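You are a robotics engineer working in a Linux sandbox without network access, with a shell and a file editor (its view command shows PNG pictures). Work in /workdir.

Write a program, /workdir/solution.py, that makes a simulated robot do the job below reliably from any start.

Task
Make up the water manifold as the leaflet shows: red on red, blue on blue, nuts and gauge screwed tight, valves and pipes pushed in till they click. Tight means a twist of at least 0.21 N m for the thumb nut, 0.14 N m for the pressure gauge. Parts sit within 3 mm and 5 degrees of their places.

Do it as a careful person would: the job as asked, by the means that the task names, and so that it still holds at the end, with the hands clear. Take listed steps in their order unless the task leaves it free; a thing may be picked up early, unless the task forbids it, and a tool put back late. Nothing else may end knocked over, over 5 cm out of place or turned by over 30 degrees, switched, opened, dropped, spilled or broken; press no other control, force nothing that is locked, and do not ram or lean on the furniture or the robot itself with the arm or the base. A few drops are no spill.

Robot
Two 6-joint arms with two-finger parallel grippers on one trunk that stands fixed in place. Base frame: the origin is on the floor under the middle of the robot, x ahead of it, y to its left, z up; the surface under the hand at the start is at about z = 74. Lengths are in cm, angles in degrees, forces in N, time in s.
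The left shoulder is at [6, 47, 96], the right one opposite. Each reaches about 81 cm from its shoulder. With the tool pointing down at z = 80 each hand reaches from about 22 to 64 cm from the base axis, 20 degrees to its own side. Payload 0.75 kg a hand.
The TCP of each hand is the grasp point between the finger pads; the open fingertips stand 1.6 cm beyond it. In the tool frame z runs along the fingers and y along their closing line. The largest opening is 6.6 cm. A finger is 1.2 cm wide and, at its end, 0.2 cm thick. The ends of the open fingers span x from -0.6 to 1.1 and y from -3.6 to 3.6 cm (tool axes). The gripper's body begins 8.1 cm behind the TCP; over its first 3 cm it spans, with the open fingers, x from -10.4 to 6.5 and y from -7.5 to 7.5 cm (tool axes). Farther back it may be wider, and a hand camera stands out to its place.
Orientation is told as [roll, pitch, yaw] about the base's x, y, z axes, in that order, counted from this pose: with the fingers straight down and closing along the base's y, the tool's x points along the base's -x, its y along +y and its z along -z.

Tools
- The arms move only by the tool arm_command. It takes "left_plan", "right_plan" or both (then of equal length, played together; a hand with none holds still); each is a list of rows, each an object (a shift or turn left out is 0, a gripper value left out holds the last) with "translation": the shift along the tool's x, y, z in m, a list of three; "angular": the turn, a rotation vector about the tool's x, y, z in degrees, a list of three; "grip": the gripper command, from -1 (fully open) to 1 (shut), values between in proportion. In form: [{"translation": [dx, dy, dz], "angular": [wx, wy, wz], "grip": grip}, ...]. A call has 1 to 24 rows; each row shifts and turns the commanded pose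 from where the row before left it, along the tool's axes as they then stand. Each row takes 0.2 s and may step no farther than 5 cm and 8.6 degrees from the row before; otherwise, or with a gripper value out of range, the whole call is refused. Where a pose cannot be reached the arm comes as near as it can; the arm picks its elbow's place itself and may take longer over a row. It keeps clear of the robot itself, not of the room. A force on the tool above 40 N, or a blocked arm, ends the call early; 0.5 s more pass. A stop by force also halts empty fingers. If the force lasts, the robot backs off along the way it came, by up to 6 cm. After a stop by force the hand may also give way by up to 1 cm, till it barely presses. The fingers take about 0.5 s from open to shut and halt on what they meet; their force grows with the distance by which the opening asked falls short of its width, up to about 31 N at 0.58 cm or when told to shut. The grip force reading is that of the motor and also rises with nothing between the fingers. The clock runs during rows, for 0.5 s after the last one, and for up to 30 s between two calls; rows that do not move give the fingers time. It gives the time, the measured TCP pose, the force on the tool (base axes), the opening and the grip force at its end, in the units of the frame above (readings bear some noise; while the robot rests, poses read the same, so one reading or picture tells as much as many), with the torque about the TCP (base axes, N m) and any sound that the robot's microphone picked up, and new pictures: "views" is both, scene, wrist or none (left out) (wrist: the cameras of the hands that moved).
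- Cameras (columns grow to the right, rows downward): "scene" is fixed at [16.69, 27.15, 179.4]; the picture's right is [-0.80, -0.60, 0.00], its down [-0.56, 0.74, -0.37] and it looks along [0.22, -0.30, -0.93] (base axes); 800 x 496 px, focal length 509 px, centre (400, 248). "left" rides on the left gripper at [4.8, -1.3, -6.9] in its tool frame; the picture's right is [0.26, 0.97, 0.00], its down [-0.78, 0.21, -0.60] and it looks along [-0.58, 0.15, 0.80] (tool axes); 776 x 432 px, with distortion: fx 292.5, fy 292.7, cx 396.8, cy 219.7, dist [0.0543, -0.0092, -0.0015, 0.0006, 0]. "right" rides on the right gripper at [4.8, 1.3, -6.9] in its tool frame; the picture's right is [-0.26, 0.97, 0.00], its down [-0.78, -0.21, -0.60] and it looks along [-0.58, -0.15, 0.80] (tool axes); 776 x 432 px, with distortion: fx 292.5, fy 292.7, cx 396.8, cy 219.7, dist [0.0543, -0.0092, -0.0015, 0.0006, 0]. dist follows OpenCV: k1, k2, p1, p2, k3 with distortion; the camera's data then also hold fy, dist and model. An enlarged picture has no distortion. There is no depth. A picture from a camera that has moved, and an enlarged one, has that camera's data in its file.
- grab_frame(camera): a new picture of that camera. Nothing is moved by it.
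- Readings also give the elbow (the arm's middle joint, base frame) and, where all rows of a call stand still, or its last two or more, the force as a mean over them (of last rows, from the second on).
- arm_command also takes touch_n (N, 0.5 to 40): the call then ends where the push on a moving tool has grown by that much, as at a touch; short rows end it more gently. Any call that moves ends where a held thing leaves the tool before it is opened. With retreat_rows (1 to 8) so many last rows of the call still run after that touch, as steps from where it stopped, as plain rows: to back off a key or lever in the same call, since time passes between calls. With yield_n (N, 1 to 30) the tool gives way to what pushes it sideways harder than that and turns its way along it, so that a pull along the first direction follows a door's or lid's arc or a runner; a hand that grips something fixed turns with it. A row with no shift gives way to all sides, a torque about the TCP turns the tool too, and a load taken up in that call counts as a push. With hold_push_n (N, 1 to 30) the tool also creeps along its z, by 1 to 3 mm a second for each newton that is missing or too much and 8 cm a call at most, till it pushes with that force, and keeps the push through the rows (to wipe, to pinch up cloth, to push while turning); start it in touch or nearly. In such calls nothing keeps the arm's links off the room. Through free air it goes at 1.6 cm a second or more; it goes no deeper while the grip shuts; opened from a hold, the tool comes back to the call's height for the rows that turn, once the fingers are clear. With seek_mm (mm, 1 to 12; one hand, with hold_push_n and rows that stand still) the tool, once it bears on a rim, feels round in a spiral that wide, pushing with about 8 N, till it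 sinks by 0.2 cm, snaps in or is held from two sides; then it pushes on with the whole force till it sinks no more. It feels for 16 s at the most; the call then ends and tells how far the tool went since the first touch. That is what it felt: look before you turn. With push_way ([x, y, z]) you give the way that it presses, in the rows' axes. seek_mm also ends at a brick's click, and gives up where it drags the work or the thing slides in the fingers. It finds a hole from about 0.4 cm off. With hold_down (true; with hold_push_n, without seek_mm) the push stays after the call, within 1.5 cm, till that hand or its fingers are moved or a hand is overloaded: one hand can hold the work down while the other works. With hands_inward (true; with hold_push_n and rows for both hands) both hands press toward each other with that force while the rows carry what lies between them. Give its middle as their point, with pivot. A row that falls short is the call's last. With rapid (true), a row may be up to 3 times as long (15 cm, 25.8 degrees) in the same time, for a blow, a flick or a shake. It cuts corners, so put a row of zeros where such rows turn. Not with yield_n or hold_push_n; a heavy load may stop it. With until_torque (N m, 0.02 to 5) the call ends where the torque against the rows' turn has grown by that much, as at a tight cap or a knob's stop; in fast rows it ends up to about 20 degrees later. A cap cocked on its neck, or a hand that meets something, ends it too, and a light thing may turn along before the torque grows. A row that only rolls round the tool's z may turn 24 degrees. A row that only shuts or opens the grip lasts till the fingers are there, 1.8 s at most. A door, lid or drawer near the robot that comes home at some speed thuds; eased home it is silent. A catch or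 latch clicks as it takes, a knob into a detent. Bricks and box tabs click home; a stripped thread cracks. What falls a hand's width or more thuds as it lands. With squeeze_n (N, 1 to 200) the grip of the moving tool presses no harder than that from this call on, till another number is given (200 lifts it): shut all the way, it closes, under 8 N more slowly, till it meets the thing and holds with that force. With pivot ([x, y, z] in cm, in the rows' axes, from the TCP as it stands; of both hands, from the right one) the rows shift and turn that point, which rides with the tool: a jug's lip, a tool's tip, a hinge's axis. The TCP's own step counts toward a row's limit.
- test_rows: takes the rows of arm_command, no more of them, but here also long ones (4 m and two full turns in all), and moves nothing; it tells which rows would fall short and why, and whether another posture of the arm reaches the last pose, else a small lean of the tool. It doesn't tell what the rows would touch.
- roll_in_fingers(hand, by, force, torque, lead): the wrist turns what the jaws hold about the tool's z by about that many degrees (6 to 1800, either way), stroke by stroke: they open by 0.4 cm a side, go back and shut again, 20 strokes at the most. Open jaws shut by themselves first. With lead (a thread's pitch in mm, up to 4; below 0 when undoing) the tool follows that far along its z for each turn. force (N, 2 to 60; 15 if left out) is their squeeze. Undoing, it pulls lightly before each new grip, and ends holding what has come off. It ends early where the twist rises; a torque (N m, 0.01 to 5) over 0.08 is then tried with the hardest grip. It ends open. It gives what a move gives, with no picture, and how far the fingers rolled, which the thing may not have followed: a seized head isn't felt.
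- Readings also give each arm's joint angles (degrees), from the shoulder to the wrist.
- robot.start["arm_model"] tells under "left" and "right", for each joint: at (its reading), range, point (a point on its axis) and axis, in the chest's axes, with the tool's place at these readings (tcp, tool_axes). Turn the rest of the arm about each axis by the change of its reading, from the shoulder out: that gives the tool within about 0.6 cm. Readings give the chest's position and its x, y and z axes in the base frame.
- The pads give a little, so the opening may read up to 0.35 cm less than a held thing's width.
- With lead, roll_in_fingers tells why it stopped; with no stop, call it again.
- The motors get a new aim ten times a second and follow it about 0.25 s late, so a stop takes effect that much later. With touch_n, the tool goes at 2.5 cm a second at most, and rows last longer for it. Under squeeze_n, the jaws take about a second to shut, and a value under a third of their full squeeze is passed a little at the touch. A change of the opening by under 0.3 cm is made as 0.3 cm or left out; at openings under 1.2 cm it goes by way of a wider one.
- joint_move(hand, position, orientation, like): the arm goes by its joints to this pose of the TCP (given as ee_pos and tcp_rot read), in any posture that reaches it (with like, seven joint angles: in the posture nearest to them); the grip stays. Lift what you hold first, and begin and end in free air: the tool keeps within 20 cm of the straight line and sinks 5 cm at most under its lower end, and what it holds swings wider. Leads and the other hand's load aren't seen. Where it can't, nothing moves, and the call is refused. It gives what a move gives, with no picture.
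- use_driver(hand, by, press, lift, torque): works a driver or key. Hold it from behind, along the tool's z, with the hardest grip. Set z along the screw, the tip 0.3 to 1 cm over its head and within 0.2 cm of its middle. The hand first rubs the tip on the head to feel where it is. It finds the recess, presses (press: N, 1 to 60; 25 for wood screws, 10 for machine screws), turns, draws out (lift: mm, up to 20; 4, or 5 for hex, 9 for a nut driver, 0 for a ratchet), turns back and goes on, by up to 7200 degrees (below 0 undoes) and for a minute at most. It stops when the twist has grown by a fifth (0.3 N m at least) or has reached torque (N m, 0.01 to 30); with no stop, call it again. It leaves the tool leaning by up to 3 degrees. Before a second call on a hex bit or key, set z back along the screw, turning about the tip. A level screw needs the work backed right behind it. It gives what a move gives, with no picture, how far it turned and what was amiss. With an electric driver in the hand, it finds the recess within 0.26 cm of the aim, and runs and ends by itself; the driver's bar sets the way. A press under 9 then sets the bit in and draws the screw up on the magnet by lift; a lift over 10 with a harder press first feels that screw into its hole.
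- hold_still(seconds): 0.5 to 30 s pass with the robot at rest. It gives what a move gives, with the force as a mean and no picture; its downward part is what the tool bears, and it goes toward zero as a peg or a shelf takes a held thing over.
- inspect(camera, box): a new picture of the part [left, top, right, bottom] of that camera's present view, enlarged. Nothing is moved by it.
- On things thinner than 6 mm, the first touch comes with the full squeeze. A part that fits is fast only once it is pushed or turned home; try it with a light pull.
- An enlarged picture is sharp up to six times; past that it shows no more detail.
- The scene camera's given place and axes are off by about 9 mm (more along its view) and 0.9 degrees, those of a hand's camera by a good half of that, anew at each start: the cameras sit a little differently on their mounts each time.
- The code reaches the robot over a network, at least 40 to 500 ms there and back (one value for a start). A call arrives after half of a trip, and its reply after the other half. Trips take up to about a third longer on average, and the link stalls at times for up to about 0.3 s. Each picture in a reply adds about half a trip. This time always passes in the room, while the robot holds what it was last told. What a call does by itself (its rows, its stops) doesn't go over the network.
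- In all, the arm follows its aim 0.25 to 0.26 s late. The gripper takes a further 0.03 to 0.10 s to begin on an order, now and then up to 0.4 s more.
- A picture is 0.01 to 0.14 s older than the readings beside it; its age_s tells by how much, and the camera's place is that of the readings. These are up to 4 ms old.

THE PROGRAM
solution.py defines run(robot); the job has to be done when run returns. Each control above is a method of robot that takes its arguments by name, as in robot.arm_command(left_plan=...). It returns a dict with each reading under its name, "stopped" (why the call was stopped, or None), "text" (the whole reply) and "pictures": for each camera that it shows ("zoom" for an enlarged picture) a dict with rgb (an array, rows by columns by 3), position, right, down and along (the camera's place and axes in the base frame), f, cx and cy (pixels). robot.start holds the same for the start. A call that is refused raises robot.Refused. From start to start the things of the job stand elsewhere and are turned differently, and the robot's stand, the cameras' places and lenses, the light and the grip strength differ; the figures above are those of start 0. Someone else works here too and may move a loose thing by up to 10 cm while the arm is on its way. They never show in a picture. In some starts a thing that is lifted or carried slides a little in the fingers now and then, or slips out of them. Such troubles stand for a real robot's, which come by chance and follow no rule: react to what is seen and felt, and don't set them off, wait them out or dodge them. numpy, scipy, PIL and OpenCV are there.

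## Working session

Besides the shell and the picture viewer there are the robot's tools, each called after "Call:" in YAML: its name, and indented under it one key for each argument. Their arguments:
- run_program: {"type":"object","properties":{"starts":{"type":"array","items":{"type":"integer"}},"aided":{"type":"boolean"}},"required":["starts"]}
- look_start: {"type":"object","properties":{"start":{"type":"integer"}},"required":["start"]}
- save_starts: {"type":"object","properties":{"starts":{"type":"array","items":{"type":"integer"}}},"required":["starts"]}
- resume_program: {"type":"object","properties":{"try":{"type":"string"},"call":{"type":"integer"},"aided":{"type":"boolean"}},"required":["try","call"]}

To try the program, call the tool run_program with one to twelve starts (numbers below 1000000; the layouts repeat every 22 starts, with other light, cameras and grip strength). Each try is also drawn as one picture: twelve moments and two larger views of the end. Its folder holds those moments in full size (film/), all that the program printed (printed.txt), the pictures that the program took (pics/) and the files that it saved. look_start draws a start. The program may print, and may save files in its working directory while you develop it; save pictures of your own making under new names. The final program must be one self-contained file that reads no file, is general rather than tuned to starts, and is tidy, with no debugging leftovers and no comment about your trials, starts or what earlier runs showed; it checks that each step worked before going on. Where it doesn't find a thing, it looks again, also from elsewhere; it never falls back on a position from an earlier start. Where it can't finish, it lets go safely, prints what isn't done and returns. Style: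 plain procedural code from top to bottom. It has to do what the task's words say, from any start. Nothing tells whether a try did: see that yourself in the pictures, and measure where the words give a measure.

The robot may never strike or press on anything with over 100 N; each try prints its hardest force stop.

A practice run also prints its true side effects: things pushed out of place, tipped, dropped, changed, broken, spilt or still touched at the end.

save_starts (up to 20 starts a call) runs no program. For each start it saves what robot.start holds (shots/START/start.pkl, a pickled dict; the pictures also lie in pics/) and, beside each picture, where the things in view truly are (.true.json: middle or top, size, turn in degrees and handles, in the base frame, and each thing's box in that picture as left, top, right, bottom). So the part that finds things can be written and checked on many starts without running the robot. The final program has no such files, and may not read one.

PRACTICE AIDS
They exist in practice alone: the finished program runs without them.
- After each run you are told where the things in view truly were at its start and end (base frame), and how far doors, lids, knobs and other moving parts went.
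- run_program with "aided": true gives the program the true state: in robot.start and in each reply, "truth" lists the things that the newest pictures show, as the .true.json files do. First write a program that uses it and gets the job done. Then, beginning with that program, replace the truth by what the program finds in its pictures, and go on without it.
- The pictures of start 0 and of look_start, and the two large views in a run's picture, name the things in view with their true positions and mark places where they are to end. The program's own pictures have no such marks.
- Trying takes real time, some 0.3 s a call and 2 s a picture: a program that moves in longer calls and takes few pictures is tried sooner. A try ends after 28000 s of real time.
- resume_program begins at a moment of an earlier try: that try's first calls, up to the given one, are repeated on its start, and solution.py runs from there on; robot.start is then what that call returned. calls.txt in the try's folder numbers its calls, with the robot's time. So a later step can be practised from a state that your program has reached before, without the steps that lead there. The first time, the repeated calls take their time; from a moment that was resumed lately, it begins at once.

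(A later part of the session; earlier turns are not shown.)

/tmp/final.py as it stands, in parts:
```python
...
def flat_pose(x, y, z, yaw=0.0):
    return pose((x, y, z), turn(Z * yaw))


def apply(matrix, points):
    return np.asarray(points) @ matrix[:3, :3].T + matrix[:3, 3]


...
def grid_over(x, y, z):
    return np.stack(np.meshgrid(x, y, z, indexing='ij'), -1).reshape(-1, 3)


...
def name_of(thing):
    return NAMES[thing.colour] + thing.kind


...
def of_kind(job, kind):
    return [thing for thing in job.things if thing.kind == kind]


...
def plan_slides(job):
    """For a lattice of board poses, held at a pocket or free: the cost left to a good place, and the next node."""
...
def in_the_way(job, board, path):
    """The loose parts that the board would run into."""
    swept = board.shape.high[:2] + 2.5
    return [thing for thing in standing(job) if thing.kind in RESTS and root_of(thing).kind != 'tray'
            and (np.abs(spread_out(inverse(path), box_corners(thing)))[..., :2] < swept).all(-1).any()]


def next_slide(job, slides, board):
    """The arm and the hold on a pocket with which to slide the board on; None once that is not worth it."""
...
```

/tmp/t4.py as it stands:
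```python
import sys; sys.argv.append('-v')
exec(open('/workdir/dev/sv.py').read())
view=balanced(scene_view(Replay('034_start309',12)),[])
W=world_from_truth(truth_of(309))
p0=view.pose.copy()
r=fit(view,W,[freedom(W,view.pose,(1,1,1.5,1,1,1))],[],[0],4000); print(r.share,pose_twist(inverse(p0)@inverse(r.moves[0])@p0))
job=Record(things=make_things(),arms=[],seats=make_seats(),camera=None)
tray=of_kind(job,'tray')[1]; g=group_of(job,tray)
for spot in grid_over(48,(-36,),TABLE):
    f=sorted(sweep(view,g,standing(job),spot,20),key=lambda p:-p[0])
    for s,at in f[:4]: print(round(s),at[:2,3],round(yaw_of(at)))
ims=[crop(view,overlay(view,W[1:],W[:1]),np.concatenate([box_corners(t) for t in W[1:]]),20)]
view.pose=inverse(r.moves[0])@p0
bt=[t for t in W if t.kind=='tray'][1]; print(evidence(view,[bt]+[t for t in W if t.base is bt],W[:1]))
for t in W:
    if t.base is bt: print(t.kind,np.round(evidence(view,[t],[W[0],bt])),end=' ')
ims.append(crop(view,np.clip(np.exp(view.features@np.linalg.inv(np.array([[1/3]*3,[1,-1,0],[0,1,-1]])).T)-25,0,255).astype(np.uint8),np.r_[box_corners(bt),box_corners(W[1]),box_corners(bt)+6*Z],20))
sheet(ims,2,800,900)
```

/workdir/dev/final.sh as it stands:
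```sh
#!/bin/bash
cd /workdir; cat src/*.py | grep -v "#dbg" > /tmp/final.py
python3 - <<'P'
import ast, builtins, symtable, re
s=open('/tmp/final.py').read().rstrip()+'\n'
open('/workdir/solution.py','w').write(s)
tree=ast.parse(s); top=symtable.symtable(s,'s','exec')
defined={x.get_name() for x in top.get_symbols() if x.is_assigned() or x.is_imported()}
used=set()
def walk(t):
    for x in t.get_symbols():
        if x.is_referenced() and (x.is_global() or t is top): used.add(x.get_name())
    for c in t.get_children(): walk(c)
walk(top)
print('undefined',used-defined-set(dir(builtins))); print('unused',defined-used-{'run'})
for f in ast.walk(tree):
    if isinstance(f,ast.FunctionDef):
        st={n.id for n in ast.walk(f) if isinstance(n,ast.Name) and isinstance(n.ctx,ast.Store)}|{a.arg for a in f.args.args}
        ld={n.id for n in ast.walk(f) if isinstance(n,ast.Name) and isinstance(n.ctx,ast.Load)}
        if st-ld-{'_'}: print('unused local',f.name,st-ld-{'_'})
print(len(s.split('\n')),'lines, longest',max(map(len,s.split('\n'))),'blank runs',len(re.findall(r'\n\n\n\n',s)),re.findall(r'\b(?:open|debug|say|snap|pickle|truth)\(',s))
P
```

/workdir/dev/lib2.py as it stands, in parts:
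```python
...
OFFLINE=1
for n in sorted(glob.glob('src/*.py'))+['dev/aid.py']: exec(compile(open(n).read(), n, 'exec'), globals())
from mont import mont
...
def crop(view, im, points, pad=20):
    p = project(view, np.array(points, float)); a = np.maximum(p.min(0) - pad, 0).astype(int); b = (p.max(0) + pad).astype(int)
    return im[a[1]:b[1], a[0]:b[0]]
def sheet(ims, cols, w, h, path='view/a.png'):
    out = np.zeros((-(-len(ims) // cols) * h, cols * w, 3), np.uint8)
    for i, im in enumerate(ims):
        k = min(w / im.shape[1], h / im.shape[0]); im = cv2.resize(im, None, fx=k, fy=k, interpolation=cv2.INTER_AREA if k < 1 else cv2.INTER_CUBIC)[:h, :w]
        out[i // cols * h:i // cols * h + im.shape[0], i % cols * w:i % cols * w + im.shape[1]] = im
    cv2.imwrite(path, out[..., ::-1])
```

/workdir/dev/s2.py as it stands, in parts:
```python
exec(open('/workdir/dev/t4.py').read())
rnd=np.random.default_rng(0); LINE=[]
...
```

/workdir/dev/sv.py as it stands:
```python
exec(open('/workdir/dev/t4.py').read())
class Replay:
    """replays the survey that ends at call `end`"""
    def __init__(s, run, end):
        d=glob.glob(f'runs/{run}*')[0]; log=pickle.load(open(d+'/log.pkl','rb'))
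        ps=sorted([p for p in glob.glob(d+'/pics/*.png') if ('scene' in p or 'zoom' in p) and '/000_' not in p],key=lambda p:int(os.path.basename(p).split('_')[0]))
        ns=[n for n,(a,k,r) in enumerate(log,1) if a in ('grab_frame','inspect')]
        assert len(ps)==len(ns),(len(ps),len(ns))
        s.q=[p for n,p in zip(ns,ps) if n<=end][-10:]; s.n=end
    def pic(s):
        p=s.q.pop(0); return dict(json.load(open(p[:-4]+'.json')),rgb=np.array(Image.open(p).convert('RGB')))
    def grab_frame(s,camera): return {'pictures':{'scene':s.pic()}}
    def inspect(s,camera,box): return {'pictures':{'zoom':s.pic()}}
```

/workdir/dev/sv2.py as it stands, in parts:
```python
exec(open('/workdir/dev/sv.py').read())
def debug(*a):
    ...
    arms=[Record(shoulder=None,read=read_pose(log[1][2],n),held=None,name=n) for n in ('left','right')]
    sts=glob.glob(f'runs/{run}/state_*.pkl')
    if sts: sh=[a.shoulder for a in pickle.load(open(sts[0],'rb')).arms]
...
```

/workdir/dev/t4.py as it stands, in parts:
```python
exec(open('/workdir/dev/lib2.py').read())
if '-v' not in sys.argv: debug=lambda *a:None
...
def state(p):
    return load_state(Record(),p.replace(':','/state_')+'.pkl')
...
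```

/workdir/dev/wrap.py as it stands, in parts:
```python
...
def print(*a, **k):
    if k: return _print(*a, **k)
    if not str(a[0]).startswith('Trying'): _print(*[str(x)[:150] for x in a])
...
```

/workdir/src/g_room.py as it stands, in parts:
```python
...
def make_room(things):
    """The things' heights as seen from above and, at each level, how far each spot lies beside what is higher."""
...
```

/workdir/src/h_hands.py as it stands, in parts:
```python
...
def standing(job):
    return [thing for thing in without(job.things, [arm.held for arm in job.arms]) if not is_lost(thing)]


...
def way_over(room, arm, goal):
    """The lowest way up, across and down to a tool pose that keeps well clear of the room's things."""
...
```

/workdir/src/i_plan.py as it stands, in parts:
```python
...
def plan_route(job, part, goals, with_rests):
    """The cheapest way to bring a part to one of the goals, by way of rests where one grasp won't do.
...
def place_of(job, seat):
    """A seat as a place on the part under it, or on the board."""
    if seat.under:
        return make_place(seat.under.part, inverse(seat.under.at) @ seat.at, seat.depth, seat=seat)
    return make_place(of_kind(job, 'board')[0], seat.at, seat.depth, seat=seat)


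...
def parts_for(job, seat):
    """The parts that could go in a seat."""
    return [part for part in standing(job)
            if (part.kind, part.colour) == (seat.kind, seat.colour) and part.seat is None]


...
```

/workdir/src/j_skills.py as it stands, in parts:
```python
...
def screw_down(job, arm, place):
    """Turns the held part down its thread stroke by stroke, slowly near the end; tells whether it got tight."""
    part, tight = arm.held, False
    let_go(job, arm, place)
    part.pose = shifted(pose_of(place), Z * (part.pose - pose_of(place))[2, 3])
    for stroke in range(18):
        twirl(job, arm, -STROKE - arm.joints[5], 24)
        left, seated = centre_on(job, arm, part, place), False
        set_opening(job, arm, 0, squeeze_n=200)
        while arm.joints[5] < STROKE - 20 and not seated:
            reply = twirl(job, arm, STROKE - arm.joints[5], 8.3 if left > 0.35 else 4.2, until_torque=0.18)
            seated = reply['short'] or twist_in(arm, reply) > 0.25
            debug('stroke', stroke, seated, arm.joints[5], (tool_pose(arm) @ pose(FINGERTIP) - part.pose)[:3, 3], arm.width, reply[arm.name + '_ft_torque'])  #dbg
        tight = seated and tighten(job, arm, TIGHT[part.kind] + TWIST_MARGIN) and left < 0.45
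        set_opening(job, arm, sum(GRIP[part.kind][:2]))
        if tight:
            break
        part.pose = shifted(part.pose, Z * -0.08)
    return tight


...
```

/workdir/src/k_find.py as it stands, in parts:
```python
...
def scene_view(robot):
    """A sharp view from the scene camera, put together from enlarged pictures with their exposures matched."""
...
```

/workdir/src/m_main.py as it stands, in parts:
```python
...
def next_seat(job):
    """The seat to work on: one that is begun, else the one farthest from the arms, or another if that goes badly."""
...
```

```bash
cd /workdir && sed -i "s/    for stroke in range(18):/    for _ in range(18):/; s/debug('stroke', stroke,/debug('stroke', _,/" src/j_skills.py && dev/final.sh && export OMP_NUM_THREADS=1 OPENBLAS_NUM_THREADS=1 && cat > /tmp/r.py <<'E'
import sys
s=open('/workdir/dev/lib2.py').read().replace("'src/*.py'",repr(sys.argv[1]+'/*.py')); exec(s)
exec('\n'.join(open('/workdir/dev/t4.py').read().split('\n')[1:]))
for run in ('039_start661','039_start675'):
    ns=sorted(int(p.split('_')[-1][:-4]) for p in glob.glob(f'runs/{run}/state_*.pkl'))
    job=state(f'{run}:{ns[0]}'); b=of_kind(job,'board')[0]; sl=plan_slides(job); r=next_slide(job,sl,b)
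    print(sl.left[np.isfinite(sl.left)].sum().round(), r and [name_of(t) for t in in_the_way(job,b,r.path)])
    for n in ns[len(ns)//2::6]:
        job=state(f'{run}:{n}')
        if any(a.held for a in job.arms): job=state(f'{run}:{ns[ns.index(n)-1]}')
        if any(a.held for a in job.arms): continue
        seat=next_seat(job); r=plan_route(job,(parts_for(job,seat) or [seat.part])[0],[place_of(job,seat)],True)
        print(n,name_of(seat),round(r.cost,2),len(way_over(make_room(standing(job)),r.arm,r.arm.parking)),end=' | ')
    print()
E
(python3 /tmp/r.py /tmp/src_040 > /tmp/a1.txt 2>&1 &  python3 /tmp/r.py src > /tmp/a2.txt 2>&1; wait; cat /tmp/a1.txt /tmp/a2.txt)
```

```text
undefined set()
unused set()
2718 lines, longest 120 blank runs 0 []
slide? [43.38  8.15] -0.97 here 576.02 ('left', 1, 148, array([39.57,  5.79]), 45)
103922029.0 ['red valve', 'red valve', 'blue valve', 'blue valve', 'blue valve']
907 red valve 4.31 4 | 1058 blue valve 7.27 4 | 1336 red pipe 1.82 4 | 1435 blue pipe 2.78 4 | 
slide? [50.63 10.02] 85.11 here 794.85 ('left', 2, 137, array([38.48,  9.66]), 90)
178040386.0 ['blue valve']
648 red valve 0.68 42 | 772 blue valve 6.92 4 | 910 red pipe 0.92 39 | 1016 red pipe 0.57 4 | 
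slide? [43.38  8.15] -0.97 here 576.02 ('left', 1, 148, array([39.57,  5.79]), 45)
103922029.0 ['red valve', 'red valve', 'blue valve', 'blue valve', 'blue valve']
907 red valve 4.31 4 | 1058 blue valve 7.27 4 | 1336 red pipe 1.82 4 | 1435 blue pipe 2.78 4 | 
slide? [50.63 10.02] 85.11 here 794.85 ('left', 2, 137, array([38.48,  9.66]), 90)
178040386.0 ['blue valve']
648 red valve 0.68 42 | 772 blue valve 6.92 4 | 910 red pipe 0.92 39 | 1016 red pipe 0.57 4 | 
```

```bash
cd /workdir && export OMP_NUM_THREADS=1 OPENBLAS_NUM_THREADS=1; (python3 dev/sv2.py 039_start661 039_start221 039_start675 > /tmp/a1.txt 2>&1 & python3 dev/sv2.py 039_start309 039_start666 039_start679 > /tmp/a2.txt 2>&1; wait; cat /tmp/a1.txt /tmp/a2.txt | cut -c1-520)
```

```text
start661 board 314/207 0.61 | blue tray 104/198 0.48 | red tray 85/161 0.60 | 0.73 0.72 leaflet 328/841 0.87 | blue valve 16/20 0.91 [ 37. -10.]| blue valve 15/21 0.89 [48. -8.]| red valve 14/20 0.89 [46. 24.]| red valve 14/20 0.86 [31. 23.]| blue valve 13/20 0.87 [ 34. -12.]| LOST []
start221 board 316/228 0.95 | red tray 212/297 0.74 | blue tray 190/199 0.82 | 0.71 0.70 leaflet 798/1596 0.69 | blue valve 17/25 0.84 [48. -8.]| red valve 15/27 0.86 [31. 23.]| blue valve 16/23 0.77 [ 34. -12.]| blue valve 11/24 0.80 [ 37. -10.]| red valve 11/28 0.76 [46. 24.]| LOST []
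start675 board 325/200 0.98 | red tray 117/165 0.78 | blue tray 111/174 0.79 | 0.86 0.86 leaflet 485/1142 0.76 | blue valve 5/9 0.83 [36. -7.]| LOST []
start309 board 191/262 0.41 | red tray 131/223 0.35 | blue tray 72/391 0.23 | 0.53 0.56 blue valve 18/38 0.86 [ 39. -10.]| blue valve 16/33 0.78 [ 36. -13.]| blue valve 16/36 0.74 [50. -8.]| red valve 10/22 0.82 [47. 25.]| LOST ['leaflet', 'red valve']
start666 board 338/216 1.00 | blue tray 171/214 0.74 | red tray 108/150 0.85 | 0.82 0.82 leaflet 601/1338 0.80 | gauge 21/26 1.00 [ 71. -22.]| red valve 15/19 0.89 [37. 25.]| red valve 13/21 0.84 [60. 27.]| LOST []
start679 board 316/224 0.83 | blue tray 124/212 0.63 | red tray 109/155 0.63 | 0.85 0.85 leaflet 616/1352 0.89 | red valve 15/21 0.93 [63. 24.]| red valve 6/9 0.84 [46. 25.]| LOST []
```

Call:
run_program:
  starts: [684,685,686,687,691,692,696,698,699,700,702,703]

```text
start 684: the program ran to its end; ended at 1943 s after 1052 calls; force stops 1, the hardest at 40 N; side effects: none; picture: runs/041_start684/film.png
truly, at the start (base frame, cm): manifold backboard middle [51.4, 1.3, 78.3], turned -95.0 degrees; hot header middle [46.0, 42.8, 79.4], turned -1.0 degrees; clamp bar middle [52.8, 31.2, 77.0], turned -1.0 degrees; cold header middle [46.8, -39.4, 79.4], turned -2.0 degrees; clamp bar middle [54.1, -28.2, 77.0], turned -2.0 degrees; shutoff valve middle [32.5, 26.0, 78.2], turned -91.0 degrees; branch pipe middle [33.1, 33.0, 79.3], turned -91.0 degrees; shutoff valve middle [32.9, 19.5, 75.1], turned 71.0 degrees; branch pipe middle [39.6, 32.9, 79.3], turned -91.0 degrees; shutoff valve middle [45.5, 25.8, 78.2], turned -91.0 degrees; branch pipe middle [46.1, 32.8, 79.3], turned -91.0 degrees; thumb nut middle [59.2, 33.7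, 77.2], turned -91.0 degrees; shutoff valve middle [34.0, -22.0, 78.2], turned -92.0 degrees; branch pipe middle [34.4, -29.0, 79.3], turned -92.0 degrees; shutoff valve middle [40.5, -22.2, 78.2], turned -92.0 degrees; branch pipe middle [40.9, -29.2, 79.3], turned -92.0 degrees
truly, at the end (base frame, cm): manifold backboard middle [36.9, 1.3, 78.3], turned -108.0 degrees; hot header middle [31.5, 2.4, 79.0], turned -108.0 degrees; clamp bar middle [40.9, 13.4, 80.8], turned 72.0 degrees; cold header middle [41.9, -1.1, 79.0], turned -108.0 degrees; clamp bar middle [32.9, -10.8, 80.8], turned 72.0 degrees; shutoff valve middle [32.0, 5.9, 83.8], turned -107.0 degrees; branch pipe middle [28.9, -5.2, 90.5], turned 59.0 degrees; shutoff valve middle [30.2, 0.4, 83.8], turned -108.0 degrees; branch pipe middle [30.8, 0.2, 90.5], turned -13.0 degrees; shutoff valve middle [28.4, -5.1, 83.8], turned -107.0 degrees; branch pipe middle [32.6, 5.7, 90.5], turned -18.0 degrees; thumb nut middle [41.0, 13.5, 82.2], turned 44.0 degrees; shutoff valve middle [42.5, 2.5, 83.8], turned -111.0 degrees; branch pipe middle [39.5, -8.6, 90.5], turned 40.0 degrees; shutoff valve middle [38.9, -8.5, 83.8], turned -108.0 degrees; branch pipe middle [41.3, -3.1, 90.5], turned -152.0 degrees
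Trying again: the board gets no nearer to its place
The manifold is made up.

start 685: the program ran to its end; ended at 2042 s after 1086 calls; force stops 0; side effects: none; picture: runs/041_start685/film.png
truly, at the start (base frame, cm): manifold backboard middle [48.6, 15.4, 78.3], turned -91.0 degrees; hot header middle [46.4, 55.8, 79.4], turned -4.0 degrees; clamp bar middle [52.6, 43.8, 77.0], turned -4.0 degrees; cold header middle [45.1, -25.6, 79.4], turned -3.0 degrees; clamp bar middle [52.8, -14.5, 77.0], turned -3.0 degrees; shutoff valve middle [31.9, 39.8, 78.2], turned -94.0 degrees; branch pipe middle [33.0, 46.7, 79.3], turned -94.0 degrees; shutoff valve middle [38.4, 39.3, 78.2], turned -94.0 degrees; branch pipe middle [39.5, 46.2, 79.3], turned -94.0 degrees; shutoff valve middle [44.9, 38.8, 78.2], turned -94.0 degrees; branch pipe middle [46.0, 45.8, 79.3], turned -94.0 degrees; thumb nut middle [59.0, 45.8, 77.2], turned -94.0 degrees; shutoff valve middle [32.8, -7.8, 78.2], turned -93.0 degrees; branch pipe middle [33.0, -14.9, 79.3], turned -93.0 degrees; shutoff valve middle [39.3, -8.2, 78.2], turned -93.0 degrees; branch pipe middle [39.5, -15.2, 79.3], turned -93.0 degrees
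truly, at the end (base frame, cm): manifold backboard middle [38.2, 14.3, 78.2], turned -178.0 degrees; hot header middle [37.3, 19.7, 78.9], turned -178.0 degrees; clamp bar middle [50.9, 14.7, 80.8], turned -178.0 degrees; cold header middle [37.6, 8.8, 78.9], turned -178.0 degrees; clamp bar middle [25.5, 13.8, 80.6], turned 2.0 degrees; shutoff valve middle [29.2, 20.0, 83.6], turned -178.0 degrees; branch pipe middle [29.3, 19.4, 90.3], turned 93.0 degrees; shutoff valve middle [35.0, 20.2, 83.7], turned -178.0 degrees; branch pipe middle [35.0, 19.6, 90.4], turned 93.0 degrees; shutoff valve middle [40.8, 20.4, 83.7], turned -178.0 degrees; branch pipe middle [40.8, 19.8, 90.4], turned 93.0 degrees; thumb nut middle [51.0, 14.8, 82.2], turned 36.0 degrees; shutoff valve middle [35.4, 9.3, 83.7], turned 180.0 degrees; branch pipe middle [29.6, 8.5, 90.3], turned -12.0 degrees; shutoff valve middle [29.6, 9.1, 83.6], turned -176.0 degrees; branch pipe middle [35.4, 8.8, 90.4], turned -118.0 degrees
The manifold is made up.

start 686: the program ran to its end; ended at 2079 s after 929 calls; force stops 0; side effects: none; picture: runs/041_start686/film.png
truly, at the start (base frame, cm): manifold backboard middle [44.8, 17.7, 78.3], turned 12.0 degrees; hot header middle [46.9, 56.3, 79.4], turned -4.0 degrees; clamp bar middle [53.1, 44.3, 77.0], turned -4.0 degrees; cold header middle [47.2, -24.0, 79.4], turned 0.0 degrees; clamp bar middle [54.2, -12.5, 77.0], turned 0.0 degrees; shutoff valve middle [32.4, 40.3, 78.2], turned -94.0 degrees; shutoff valve middle [38.9, 39.8, 78.2], turned -94.0 degrees; branch pipe middle [40.0, 46.7, 79.3], turned -94.0 degrees; shutoff valve middle [45.4, 39.3, 78.2], turned -94.0 degrees; branch pipe middle [46.5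, 46.3, 79.3], turned -94.0 degrees; thumb nut middle [59.5, 46.3, 77.2], turned -94.0 degrees; shutoff valve middle [31.2, 0.3, 76.4], turned 10.0 degrees; branch pipe middle [34.5, -14.0, 79.3], turned -90.0 degrees; shutoff valve middle [40.4, -7.0, 78.2], turned -90.0 degrees; branch pipe middle [41.0, -14.0, 79.3], turned -90.0 degrees; shutoff valve middle [46.9, -7.0, 78.2], turned -90.0 degrees
truly, at the end (base frame, cm): manifold backboard middle [33.4, 15.0, 78.3], turned 87.0 degrees; hot header middle [39.0, 15.4, 79.0], turned 87.0 degrees; clamp bar middle [34.1, 27.7, 80.8], turned 87.0 degrees; cold header middle [28.0, 16.0, 79.0], turned 87.0 degrees; clamp bar middle [32.9, 2.2, 80.8], turned -93.0 degrees; shutoff valve middle [39.4, 11.8, 83.8], turned 88.0 degrees; branch pipe middle [39.3, 23.4, 90.5], turned -3.0 degrees; shutoff valve middle [39.9, 23.4, 83.8], turned 88.0 degrees; branch pipe middle [39.1, 17.6, 90.5], turned 13.0 degrees; shutoff valve middle [39.7, 17.6, 83.8], turned 88.0 degrees; branch pipe middle [38.8, 11.8, 90.5], turned -2.0 degrees; thumb nut middle [34.1, 27.8, 82.2], turned -136.0 degrees; shutoff valve middle [29.0, 23.9, 83.8], turned 88.0 degrees; branch pipe middle [28.4, 23.9, 90.5], turned -179.0 degrees; shutoff valve middle [28.8, 18.2, 83.8], turned 89.0 degrees; branch pipe middle [28.2, 18.3, 90.5], turned 44.0 degrees
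The manifold is made up.

start 687: the program ran to its end; ended at 2271 s after 1102 calls; force stops 0; side effects: none; picture: runs/041_start687/film.png
truly, at the start (base frame, cm): manifold backboard middle [49.7, -2.4, 78.3], turned -84.0 degrees; hot header middle [46.8, 38.0, 79.4], turned -1.0 degrees; clamp bar middle [53.7, 26.4, 77.0], turned -1.0 degrees; cold header middle [46.2, -45.1, 79.4], turned -2.0 degrees; clamp bar middle [53.5, -33.9, 77.0], turned -2.0 degrees; shutoff valve middle [33.3, 21.1, 78.2], turned -91.0 degrees; branch pipe middle [34.0, 28.1, 79.3], turned -91.0 degrees; shutoff valve middle [39.8, 21.1, 78.2], turned -91.0 degrees; branch pipe middle [40.5, 28.1, 79.3], turned -91.0 degrees; shutoff valve middle [31.0, 12.7, 75.1], turned -111.0 degrees; branch pipe middle [47.0, 28.0, 79.3], turned -91.0 degrees; thumb nut middle [60.0, 28.9, 77.2], turned -91.0 degrees; shutoff valve middle [33.4, -27.7, 78.2], turned -92.0 degrees; branch pipe middle [33.8, -34.8, 79.3], turned -92.0 degrees; shutoff valve middle [39.9, -27.9, 78.2], turned -92.0 degrees; branch pipe middle [40.3, -35.0, 79.3], turned -92.0 degrees
truly, at the end (base frame, cm): manifold backboard middle [33.4, -2.7, 78.3], turned -100.0 degrees; hot header middle [27.9, -2.4, 79.0], turned -100.0 degrees; clamp bar middle [35.6, 9.9, 80.8], turned -100.0 degrees; cold header middle [38.7, -4.3, 79.0], turned -100.0 degrees; clamp bar middle [31.3, -15.3, 80.8], turned -99.0 degrees; shutoff valve middle [26.9, -4.5, 83.8], turned -99.0 degrees; branch pipe middle [26.6, -10.4, 90.5], turned 109.0 degrees; shutoff valve middle [27.9, 1.2, 83.8], turned -100.0 degrees; branch pipe middle [28.5, 1.1, 90.5], turned -22.0 degrees; shutoff valve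 middle [26.0, -10.2, 83.8], turned -100.0 degrees; branch pipe middle [27.5, -4.6, 90.5], turned -9.0 degrees; thumb nut middle [35.5, 9.9, 82.2], turned -9.0 degrees; shutoff valve middle [36.8, -12.1, 83.8], turned -100.0 degrees; branch pipe middle [38.4, -6.5, 90.5], turned 170.0 degrees; shutoff valve middle [37.8, -6.4, 83.8], turned -100.0 degrees; branch pipe middle [37.4, -12.2, 90.5], turned 172.0 degrees
Trying again: the board gets no nearer to its place
Trying again: the red valve slipped out of the fingers
The manifold is made up.

start 691: the program ran to its end; ended at 2019 s after 1065 calls; force stops 2, the hardest at 40 N; side effects: none; picture: runs/041_start691/film.png
truly, at the start (base frame, cm): manifold backboard middle [47.9, 4.3, 78.3], turned -89.0 degrees; hot header middle [48.7, 47.8, 79.4], turned -1.0 degrees; clamp bar middle [55.4, 36.2, 77.0], turned -1.0 degrees; cold header middle [44.6, -34.7, 79.4], turned 0.0 degrees; clamp bar middle [51.7, -23.2, 77.0], turned 0.0 degrees; shutoff valve middle [32.7, 21.9, 75.1], turned -93.0 degrees; branch pipe middle [35.8, 38.1, 79.3], turned -91.0 degrees; shutoff valve middle [41.5, 31.0, 78.2], turned -91.0 degrees; branch pipe middle [42.2, 38.0, 79.3], turned -91.0 degrees; shutoff valve middle [48.0, 30.8, 78.2], turned -91.0 degrees; branch pipe middle [48.7, 37.8, 79.3], turned -91.0 degrees; thumb nut middle [61.8, 38.5, 77.2], turned -91.0 degrees; shutoff valve middle [31.4, -17.6, 78.2], turned -90.0 degrees; branch pipe middle [32.0, -24.6, 79.3], turned -90.0 degrees; shutoff valve middle [32.2, -8.1, 75.1], turned -81.0 degrees; branch pipe middle [38.5, -24.6, 79.3], turned -90.0 degrees
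truly, at the end (base frame, cm): manifold backboard middle [34.8, 5.0, 78.3], turned -101.0 degrees; hot header middle [29.3, 5.4, 79.0], turned -101.0 degrees; clamp bar middle [37.4, 17.5, 80.8], turned 79.0 degrees; cold header middle [40.1, 3.3, 79.0], turned -101.0 degrees; clamp bar middle [32.3, -7.5, 80.8], turned 79.0 degrees; shutoff valve middle [28.4, 3.3, 83.8], turned -100.0 degrees; branch pipe middle [27.8, -2.5, 90.5], turned 4.0 degrees; shutoff valve middle [29.5, 9.0, 83.8], turned -101.0 degrees; branch pipe middle [29.0, 3.0, 90.5], turned 170.0 degrees; shutoff valve middle [27.2, -2.4, 83.8], turned -101.0 degrees; branch pipe middle [30.1, 8.9, 90.5], turned 169.0 degrees; thumb nut middle [37.3, 17.5, 82.2], turned 38.0 degrees; shutoff valve middle [38.0, -4.5, 83.8], turned -102.0 degrees; branch pipe middle [38.6, -4.6, 90.5], turned 170.0 degrees; shutoff valve middle [40.3, 6.9, 83.8], turned -101.0 degrees; branch pipe middle [39.7, 1.1, 90.5], turned 61.0 degrees
Trying again: the red header has moved
Trying again: the blue valve is not home
The manifold is made up.

start 692: the program ran to its end; ended at 1990 s after 1066 calls; force stops 0; side effects: none; picture: runs/041_start692/film.png
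truly, at the start (base frame, cm): manifold backboard middle [48.0, -4.0, 78.3], turned -90.0 degrees; hot header middle [45.1, 37.5, 79.4], turned 4.0 degrees; clamp bar middle [52.9, 26.5, 77.0], turned 4.0 degrees; cold header middle [46.6, -44.1, 79.4], turned -1.0 degrees; clamp bar middle [53.8, -32.7, 77.0], turned -1.0 degrees; shutoff valve middle [33.2, 14.4, 75.1], turned 95.0 degrees; branch pipe middle [33.2, 26.6, 79.3], turned -86.0 degrees; shutoff valve middle [39.6, 20.0, 78.2], turned -86.0 degrees; branch pipe middle [39.6, 27.1, 79.3], turned -86.0 degrees; shutoff valve middle [46.0, 20.5, 78.2], turned -86.0 degrees; branch pipe middle [46.1, 27.5, 79.3], turned -86.0 degrees; thumb nut middle [59.0, 29.5, 77.2], turned -86.0 degrees; shutoff valve middle [33.5, -26.9, 78.2], turned -91.0 degrees; branch pipe middle [34.0, -33.9, 79.3], turned -91.0 degrees; shutoff valve middle [32.2, -20.2, 75.1], turned 66.0 degrees; branch pipe middle [40.5, -34.0, 79.3], turned -91.0 degrees
truly, at the end (base frame, cm): manifold backboard middle [33.8, -3.5, 78.3], turned -91.0 degrees; hot header middle [28.4, -4.2, 79.0], turned -91.0 degrees; clamp bar middle [34.0, 9.2, 80.8], turned -91.0 degrees; cold header middle [39.3, -4.3, 79.0], turned -91.0 degrees; clamp bar middle [33.7, -16.3, 80.8], turned -90.0 degrees; shutoff valve middle [27.6, -12.2, 83.8], turned -93.0 degrees; branch pipe middle [28.3, -12.2, 90.5], turned 115.0 degrees; shutoff valve middle [27.7, -6.4, 83.8], turned -90.0 degrees; branch pipe middle [28.4, -0.6, 90.5], turned -179.0 degrees; shutoff valve middle [27.8, -0.6, 83.8], turned -91.0 degrees; branch pipe middle [28.3, -6.4, 90.5], turned 180.0 degrees; thumb nut middle [34.1, 9.3, 82.2], turned -34.0 degrees; shutoff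 valve middle [38.7, -6.5, 83.8], turned -91.0 degrees; branch pipe middle [39.3, -6.5, 90.5], turned 179.0 degrees; shutoff valve middle [38.6, -12.3, 83.8], turned -91.0 degrees; branch pipe middle [39.3, -12.3, 90.5], turned -178.0 degrees
Trying again: the board gets no nearer to its place
Trying again: the red header has moved
The manifold is made up.

start 696: the program ran to its end; ended at 1988 s after 1042 calls; force stops 0; side effects: none; picture: runs/041_start696/film.png
truly, at the start (base frame, cm): manifold backboard middle [47.3, 4.6, 78.3], turned 172.0 degrees; hot header middle [47.6, 40.0, 79.4], turned -6.0 degrees; clamp bar middle [53.4, 27.8, 77.0], turned -6.0 degrees; cold header middle [47.8, -39.9, 79.4], turned 0.0 degrees; clamp bar middle [54.9, -28.5, 77.0], turned 0.0 degrees; shutoff valve middle [32.6, 24.4, 78.2], turned -96.0 degrees; branch pipe middle [34.0, 31.3, 79.3], turned -96.0 degrees; shutoff valve middle [39.1, 23.8, 78.2], turned -96.0 degrees; branch pipe middle [40.4, 30.7, 79.3], turned -96.0 degrees; shutoff valve middle [45.6, 23.1, 78.2], turned -96.0 degrees; branch pipe middle [46.9, 30.0, 79.3], turned -96.0 degrees; thumb nut middle [59.9, 29.6, 77.2], turned -96.0 degrees; shutoff valve middle [34.6, -22.8, 78.2], turned -90.0 degrees; branch pipe middle [35.2, -29.8, 79.3], turned -90.0 degrees; shutoff valve middle [41.1, -22.8, 78.2], turned -90.0 degrees; branch pipe middle [41.7, -29.8, 79.3], turned -90.0 degrees
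truly, at the end (base frame, cm): manifold backboard middle [35.7, 0.7, 78.3], turned -99.0 degrees; hot header middle [30.2, 0.9, 79.0], turned -99.0 degrees; clamp bar middle [37.7, 13.4, 80.8], turned -99.0 degrees; cold header middle [41.0, -0.8, 79.0], turned -99.0 degrees; clamp bar middle [33.8, -11.9, 80.8], turned -99.0 degrees; shutoff valve middle [30.2, 4.5, 83.8], turned -99.0 degrees; branch pipe middle [29.0, -7.1, 90.5], turned 83.0 degrees; shutoff valve middle [29.3, -1.2, 83.8], turned -99.0 degrees; branch pipe middle [29.9, -1.3, 90.5], turned -143.0 degrees; shutoff valve middle [28.4, -6.9, 83.8], turned -99.0 degrees; branch pipe middle [30.8, 4.4, 90.5], turned 172.0 degrees; thumb nut middle [37.7, 13.3, 82.2], turned -53.0 degrees; shutoff valve middle [39.2, -8.6, 83.8], turned -99.0 degrees; branch pipe middle [41.6, 2.8, 90.5], turned 53.0 degrees; shutoff valve middle [40.1, -2.9, 83.8], turned -100.0 degrees; branch pipe middle [39.8, -8.7, 90.5], turned 173.0 degrees
Trying again: the blue valve slipped out of the fingers
The manifold is made up.

start 698: the program ran to its end; ended at 1843 s after 1011 calls; force stops 0; side effects: none; picture: runs/041_start698/film.png
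truly, at the start (base frame, cm): manifold backboard middle [48.4, 6.6, 78.3], turned -91.0 degrees; hot header middle [48.0, 46.2, 79.4], turned -1.0 degrees; clamp bar middle [54.9, 34.6, 77.0], turned -1.0 degrees; cold header middle [47.2, -34.0, 79.4], turned 0.0 degrees; clamp bar middle [54.2, -22.5, 77.0], turned 0.0 degrees; shutoff valve middle [34.5, 29.3, 78.2], turned -91.0 degrees; branch pipe middle [35.2, 36.3, 79.3], turned -91.0 degrees; shutoff valve middle [41.0, 29.3, 78.2], turned -91.0 degrees; branch pipe middle [41.7, 36.3, 79.3], turned -91.0 degrees; shutoff valve middle [47.5, 29.2, 78.2], turned -91.0 degrees; branch pipe middle [48.2, 36.2, 79.3], turned -91.0 degrees; thumb nut middle [61.2, 37.1, 77.2], turned -91.0 degrees; shutoff valve middle [33.0, -10.3, 75.1], turned 112.0 degrees; branch pipe middle [34.5, -24.0, 79.3], turned -90.0 degrees; shutoff valve middle [40.4, -17.0, 78.2], turned -90.0 degrees; branch pipe middle [41.0, -24.0, 79.3], turned -90.0 degrees
truly, at the end (base frame, cm): manifold backboard middle [38.4, 6.8, 78.3], turned -99.0 degrees; hot header middle [32.9, 6.9, 79.0], turned -99.0 degrees; clamp bar middle [40.3, 19.5, 80.8], turned 81.0 degrees; cold header middle [43.7, 5.3, 79.0], turned -99.0 degrees; clamp bar middle [36.5, -5.9, 80.8], turned -99.0 degrees; shutoff valve middle [32.0, 4.8, 83.8], turned -98.0 degrees; branch pipe middle [31.7, -1.0, 90.5], turned 8.0 degrees; shutoff valve middle [31.1, -0.9, 83.8], turned -98.0 degrees; branch pipe middle [32.6, 4.7, 90.5], turned -8.0 degrees; shutoff valve middle [32.9, 10.5, 83.8], turned -98.0 degrees; branch pipe middle [33.5, 10.3, 90.5], turned 172.0 degrees; thumb nut middle [40.3, 19.4, 82.2], turned -66.0 degrees; shutoff valve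 middle [43.7, 8.9, 83.8], turned -98.0 degrees; branch pipe middle [43.4, 3.1, 90.5], turned 38.0 degrees; shutoff valve middle [41.9, -2.5, 83.8], turned -98.0 degrees; branch pipe middle [42.5, -2.6, 90.5], turned -24.0 degrees
Trying again: the handle of the blue valve is not seen
The manifold is made up.

start 699: the program ran to its end; ended at 2323 s after 1025 calls; force stops 1, the hardest at 40 N; side effects: none; picture: runs/041_start699/film.png
truly, at the start (base frame, cm): manifold backboard middle [48.8, 10.8, 78.3], turned -93.0 degrees; hot header middle [46.0, 52.4, 79.4], turned -3.0 degrees; clamp bar middle [52.4, 40.5, 77.0], turned -3.0 degrees; cold header middle [46.2, -30.3, 79.4], turned -3.0 degrees; clamp bar middle [53.8, -19.2, 77.0], turned -3.0 degrees; shutoff valve middle [31.8, 36.1, 78.2], turned -93.0 degrees; branch pipe middle [32.8, 43.1, 79.3], turned -93.0 degrees; shutoff valve middle [38.3, 35.8, 78.2], turned -93.0 degrees; branch pipe middle [39.3, 42.7, 79.3], turned -93.0 degrees; shutoff valve middle [44.8, 35.4, 78.2], turned -93.0 degrees; branch pipe middle [45.7, 42.4, 79.3], turned -93.0 degrees; thumb nut middle [58.8, 42.7, 77.2], turned -93.0 degrees; shutoff valve middle [28.3, -3.1, 75.1], turned 169.0 degrees; branch pipe middle [34.0, -19.6, 79.3], turned -93.0 degrees; shutoff valve middle [40.3, -12.9, 78.2], turned -93.0 degrees; branch pipe middle [40.5, -20.0, 79.3], turned -93.0 degrees
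truly, at the end (base frame, cm): manifold backboard middle [35.0, 9.4, 78.3], turned -103.0 degrees; hot header middle [29.5, 9.9, 79.0], turned -103.0 degrees; clamp bar middle [37.8, 21.9, 80.8], turned 77.0 degrees; cold header middle [40.2, 7.6, 79.0], turned -103.0 degrees; clamp bar middle [32.1, -3.0, 80.8], turned 77.0 degrees; shutoff valve middle [28.4, 7.8, 83.8], turned -101.0 degrees; branch pipe middle [27.7, 2.2, 90.5], turned -11.0 degrees; shutoff valve middle [27.1, 2.3, 83.8], turned -101.0 degrees; branch pipe middle [29.0, 7.6, 90.5], turned 170.0 degrees; shutoff valve middle [29.7, 13.5, 83.8], turned -101.0 degrees; branch pipe middle [30.3, 13.3, 90.5], turned 179.0 degrees; thumb nut middle [37.8, 21.9, 82.2], turned 48.0 degrees; shutoff valve middle [39.1, 5.5, 83.8], turned -100.0 degrees; branch pipe middle [38.4, -0.2, 90.5], turned -16.0 degrees; shutoff valve middle [40.4, 11.3, 83.8], turned -104.0 degrees; branch pipe middle [39.7, 5.5, 90.5], turned -9.0 degrees
Trying again: the blue header slipped out of the fingers
The manifold is made up.

start 700: the program ran to its end; ended at 2084 s after 993 calls; force stops 0; side effects: none; picture: runs/041_start700/film.png
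truly, at the start (base frame, cm): manifold backboard middle [57.0, -0.5, 78.3], turned -87.0 degrees; hot header middle [49.5, 43.0, 79.4], turned 3.0 degrees; clamp bar middle [57.1, 31.9, 77.0], turned 3.0 degrees; cold header middle [51.7, -39.7, 79.4], turned 2.0 degrees; clamp bar middle [58.3, -27.9, 77.0], turned 2.0 degrees; shutoff valve middle [37.0, 25.4, 78.2], turned -87.0 degrees; branch pipe middle [37.3, 32.4, 79.3], turned -87.0 degrees; shutoff valve middle [43.5, 25.7, 78.2], turned -87.0 degrees; branch pipe middle [43.8, 32.7, 79.3], turned -87.0 degrees; shutoff valve middle [50.0, 26.0, 78.2], turned -87.0 degrees; branch pipe middle [50.3, 33.0, 79.3], turned -87.0 degrees; thumb nut middle [63.2, 34.7, 77.2], turned -87.0 degrees; shutoff valve middle [35.5, -16.8, 77.8], turned -92.0 degrees; branch pipe middle [38.6, -30.1, 79.3], turned -88.0 degrees; shutoff valve middle [44.3, -22.9, 78.2], turned -88.0 degrees; branch pipe middle [45.1, -29.9, 79.3], turned -88.0 degrees
truly, at the end (base frame, cm): manifold backboard middle [39.0, 1.2, 78.3], turned -103.0 degrees; hot header middle [33.5, 1.8, 79.0], turned -103.0 degrees; clamp bar middle [41.9, 13.7, 80.8], turned 77.0 degrees; cold header middle [44.2, -0.7, 79.0], turned -103.0 degrees; clamp bar middle [36.2, -11.2, 80.8], turned -103.0 degrees; shutoff valve middle [32.4, -0.2, 83.8], turned -103.0 degrees; branch pipe middle [31.7, -6.0, 90.5], turned 110.0 degrees; shutoff valve middle [33.7, 5.4, 83.8], turned -102.0 degrees; branch pipe middle [33.0, -0.4, 90.5], turned -146.0 degrees; shutoff valve middle [31.2, -5.9, 83.8], turned -102.0 degrees; branch pipe middle [34.2, 5.3, 90.5], turned -14.0 degrees; thumb nut middle [41.8, 13.7, 82.2], turned -83.0 degrees; shutoff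 valve middle [44.4, 2.9, 83.8], turned -100.0 degrees; branch pipe middle [42.5, -8.5, 90.5], turned 169.0 degrees; shutoff valve middle [41.9, -8.4, 83.8], turned -102.0 degrees; branch pipe middle [43.8, -2.8, 90.5], turned -148.0 degrees
The manifold is made up.

start 702: the program ran to its end; ended at 2104 s after 1146 calls; force stops 0; side effects: none; picture: runs/041_start702/film.png
truly, at the start (base frame, cm): manifold backboard middle [57.1, 10.6, 78.3], turned -89.0 degrees; hot header middle [50.5, 53.5, 79.4], turned 2.0 degrees; clamp bar middle [57.9, 42.3, 77.0], turned 2.0 degrees; cold header middle [51.6, -30.9, 79.4], turned 0.0 degrees; clamp bar middle [58.6, -19.4, 77.0], turned 0.0 degrees; shutoff valve middle [37.9, 36.0, 78.2], turned -88.0 degrees; branch pipe middle [38.2, 43.0, 79.3], turned -88.0 degrees; shutoff valve middle [44.4, 36.2, 78.2], turned -88.0 degrees; branch pipe middle [44.7, 43.2, 79.3], turned -88.0 degrees; shutoff valve middle [50.8, 36.5, 78.2], turned -88.0 degrees; branch pipe middle [51.2, 43.5, 79.3], turned -88.0 degrees; thumb nut middle [64.1, 45.0, 77.2], turned -88.0 degrees; shutoff valve middle [38.3, -13.9, 78.2], turned -90.0 degrees; branch pipe middle [38.9, -20.9, 79.3], turned -90.0 degrees; shutoff valve middle [44.8, -13.9, 78.2], turned -90.0 degrees; branch pipe middle [45.4, -20.9, 79.3], turned -90.0 degrees
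truly, at the end (base frame, cm): manifold backboard middle [39.3, 8.4, 78.3], turned -105.0 degrees; hot header middle [33.9, 9.1, 79.0], turned -105.0 degrees; clamp bar middle [42.8, 20.8, 80.8], turned 75.0 degrees; cold header middle [44.5, 6.3, 79.0], turned -105.0 degrees; clamp bar middle [36.1, -3.9, 80.8], turned -105.0 degrees; shutoff valve middle [31.2, 1.6, 83.8], turned -105.0 degrees; branch pipe middle [31.8, 1.4, 90.5], turned -16.0 degrees; shutoff valve middle [32.8, 7.2, 83.8], turned -105.0 degrees; branch pipe middle [33.4, 7.0, 90.5], turned 167.0 degrees; shutoff valve middle [34.3, 12.8, 83.8], turned -105.0 degrees; branch pipe middle [34.9, 12.6, 90.5], turned 166.0 degrees; thumb nut middle [42.7, 20.8, 82.2], turned 18.0 degrees; shutoff valve middle [44.9, 9.9, 83.8], turned -104.0 degrees; branch pipe middle [42.4, -1.4, 90.5], turned -18.0 degrees; shutoff valve middle [43.4, 4.4, 83.8], turned -104.0 degrees; branch pipe middle [44.0, 4.2, 90.5], turned -30.0 degrees
Trying again: the gauge is not home
Trying again: the gauge is not home
The manifold is made up.

start 703: the program ran to its end; ended at 1760 s after 926 calls; force stops 0; side effects: none; picture: runs/041_start703/film.png
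truly, at the start (base frame, cm): manifold backboard middle [46.9, -4.9, 78.3], turned 89.0 degrees; hot header middle [45.9, 39.2, 79.4], turned 9.0 degrees; clamp bar middle [54.6, 28.9, 77.0], turned 9.0 degrees; cold header middle [47.3, -45.3, 79.4], turned -2.0 degrees; clamp bar middle [54.6, -34.0, 77.0], turned -2.0 degrees; shutoff valve middle [35.5, 20.3, 78.2], turned -81.0 degrees; branch pipe middle [35.0, 27.3, 79.3], turned -81.0 degrees; shutoff valve middle [41.9, 21.3, 78.2], turned -81.0 degrees; branch pipe middle [41.4, 28.3, 79.3], turned -81.0 degrees; shutoff valve middle [48.3, 22.3, 78.2], turned -81.0 degrees; branch pipe middle [47.8, 29.4, 79.3], turned -81.0 degrees; thumb nut middle [60.5, 32.4, 77.2], turned -81.0 degrees; shutoff valve middle [34.5, -27.9, 78.2], turned -92.0 degrees; branch pipe middle [34.9, -34.9, 79.3], turned -92.0 degrees; shutoff valve middle [41.0, -28.1, 78.2], turned -92.0 degrees; branch pipe middle [41.4, -35.1, 79.3], turned -92.0 degrees
truly, at the end (base frame, cm): manifold backboard middle [38.7, -3.0, 78.3], turned 122.0 degrees; hot header middle [43.0, 0.5, 79.0], turned 122.0 degrees; clamp bar middle [32.1, 7.9, 80.8], turned 122.0 degrees; cold header middle [33.7, -5.3, 79.0], turned 122.0 degrees; clamp bar middle [45.5, -13.9, 80.8], turned -58.0 degrees; shutoff valve middle [45.4, -2.2, 83.8], turned 123.0 degrees; branch pipe middle [38.8, 7.3, 90.5], turned 121.0 degrees; shutoff valve middle [42.3, 2.7, 83.8], turned 123.0 degrees; branch pipe middle [41.9, 2.4, 90.5], turned 107.0 degrees; shutoff valve middle [39.3, 7.6, 83.8], turned 121.0 degrees; branch pipe middle [44.9, -2.6, 90.5], turned 125.0 degrees; thumb nut middle [32.0, 7.9, 82.2], turned 4.0 degrees; shutoff valve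 middle [30.0, 1.9, 83.8], turned 122.0 degrees; branch pipe middle [29.6, 1.5, 90.5], turned 121.0 degrees; shutoff valve middle [33.1, -3.1, 83.8], turned 122.0 degrees; branch pipe middle [32.6, -3.3, 90.5], turned -149.0 degrees
The manifold is made up.
```

```bash
cd /workdir; cp solution.py /tmp/solution_041.py; rm -rf /tmp/src_041; cp -r src /tmp/src_041; ls runs/041_start702 runs/041_start702/film; ls runs/041_start702/pics | sort -n | tail -4; cat dev/sv.py | head -20
```

```text
runs/041_start702:
calls.txt
film
film.png
pics
printed.txt
solution.py

runs/041_start702/film:
00_0s.png
01_58s.png
02_153s.png
03_225s.png
04_363s.png
05_560s.png
06_771s.png
07_1018s.png
08_1223s.png
09_1492s.png
10_1839s.png
11_2104s.png
1206_zoom.json
1206_zoom.png
1207_zoom.json
1207_zoom.png
exec(open('/workdir/dev/t4.py').read())
class Replay:
    """replays the survey that ends at call `end`"""
    def __init__(s, run, end):
        d=glob.glob(f'runs/{run}*')[0]; log=pickle.load(open(d+'/log.pkl','rb'))
        ps=sorted([p for p in glob.glob(d+'/pics/*.png') if ('scene' in p or 'zoom' in p) and '/000_' not in p],key=lambda p:int(os.path.basename(p).split('_')[0]))
        ns=[n for n,(a,k,r) in enumerate(log,1) if a in ('grab_frame','inspect')]
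        assert len(ps)==len(ns),(len(ps),len(ns))
        s.q=[p for n,p in zip(ns,ps) if n<=end][-10:]; s.n=end
    def pic(s):
        p=s.q.pop(0); return dict(json.load(open(p[:-4]+'.json')),rgb=np.array(Image.open(p).convert('RGB')))
    def grab_frame(s,camera): return {'pictures':{'scene':s.pic()}}
    def inspect(s,camera,box): return {'pictures':{'zoom':s.pic()}}
```

```bash
cd /workdir && cat > dev/endv.py <<'E'
exec(open('/workdir/dev/sv.py').read())
B={684:(36.9,1.3,-108),685:(38.2,14.3,-178),686:(33.4,15,87),687:(33.4,-2.7,-100),691:(34.8,5,-101),692:(33.8,-3.5,-91),696:(35.7,.7,-99),698:(38.4,6.8,-99),699:(35,9.4,-103),700:(39,1.2,-103),702:(39.3,8.4,-105),703:(38.7,-3,122)}
ims=[]
for n,(x,y,yaw) in B.items():
    r=Replay.__new__(Replay); r.q=sorted([p for p in glob.glob(f'runs/041_start{n}/pics/*.png') if 'scene' in p or 'zoom' in p],key=lambda p:int(os.path.basename(p).split('_')[0]))[-10:]
    v=scene_view(r); b=flat_pose(x,y,74,yaw)
    im=crop(v,v.rgb,apply(b,grid_over((-16.5,16.5),(-10,10),(0,14))),12).copy(); cv2.putText(im,str(n),(5,28),0,1,(255,255,0),2); ims.append(im)
sheet(ims[:6],3,640,560,'view/end_a.png'); sheet(ims[6:],3,640,560,'view/end_b.png')
E
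python3 dev/endv.py
```

```text
(no output)
```

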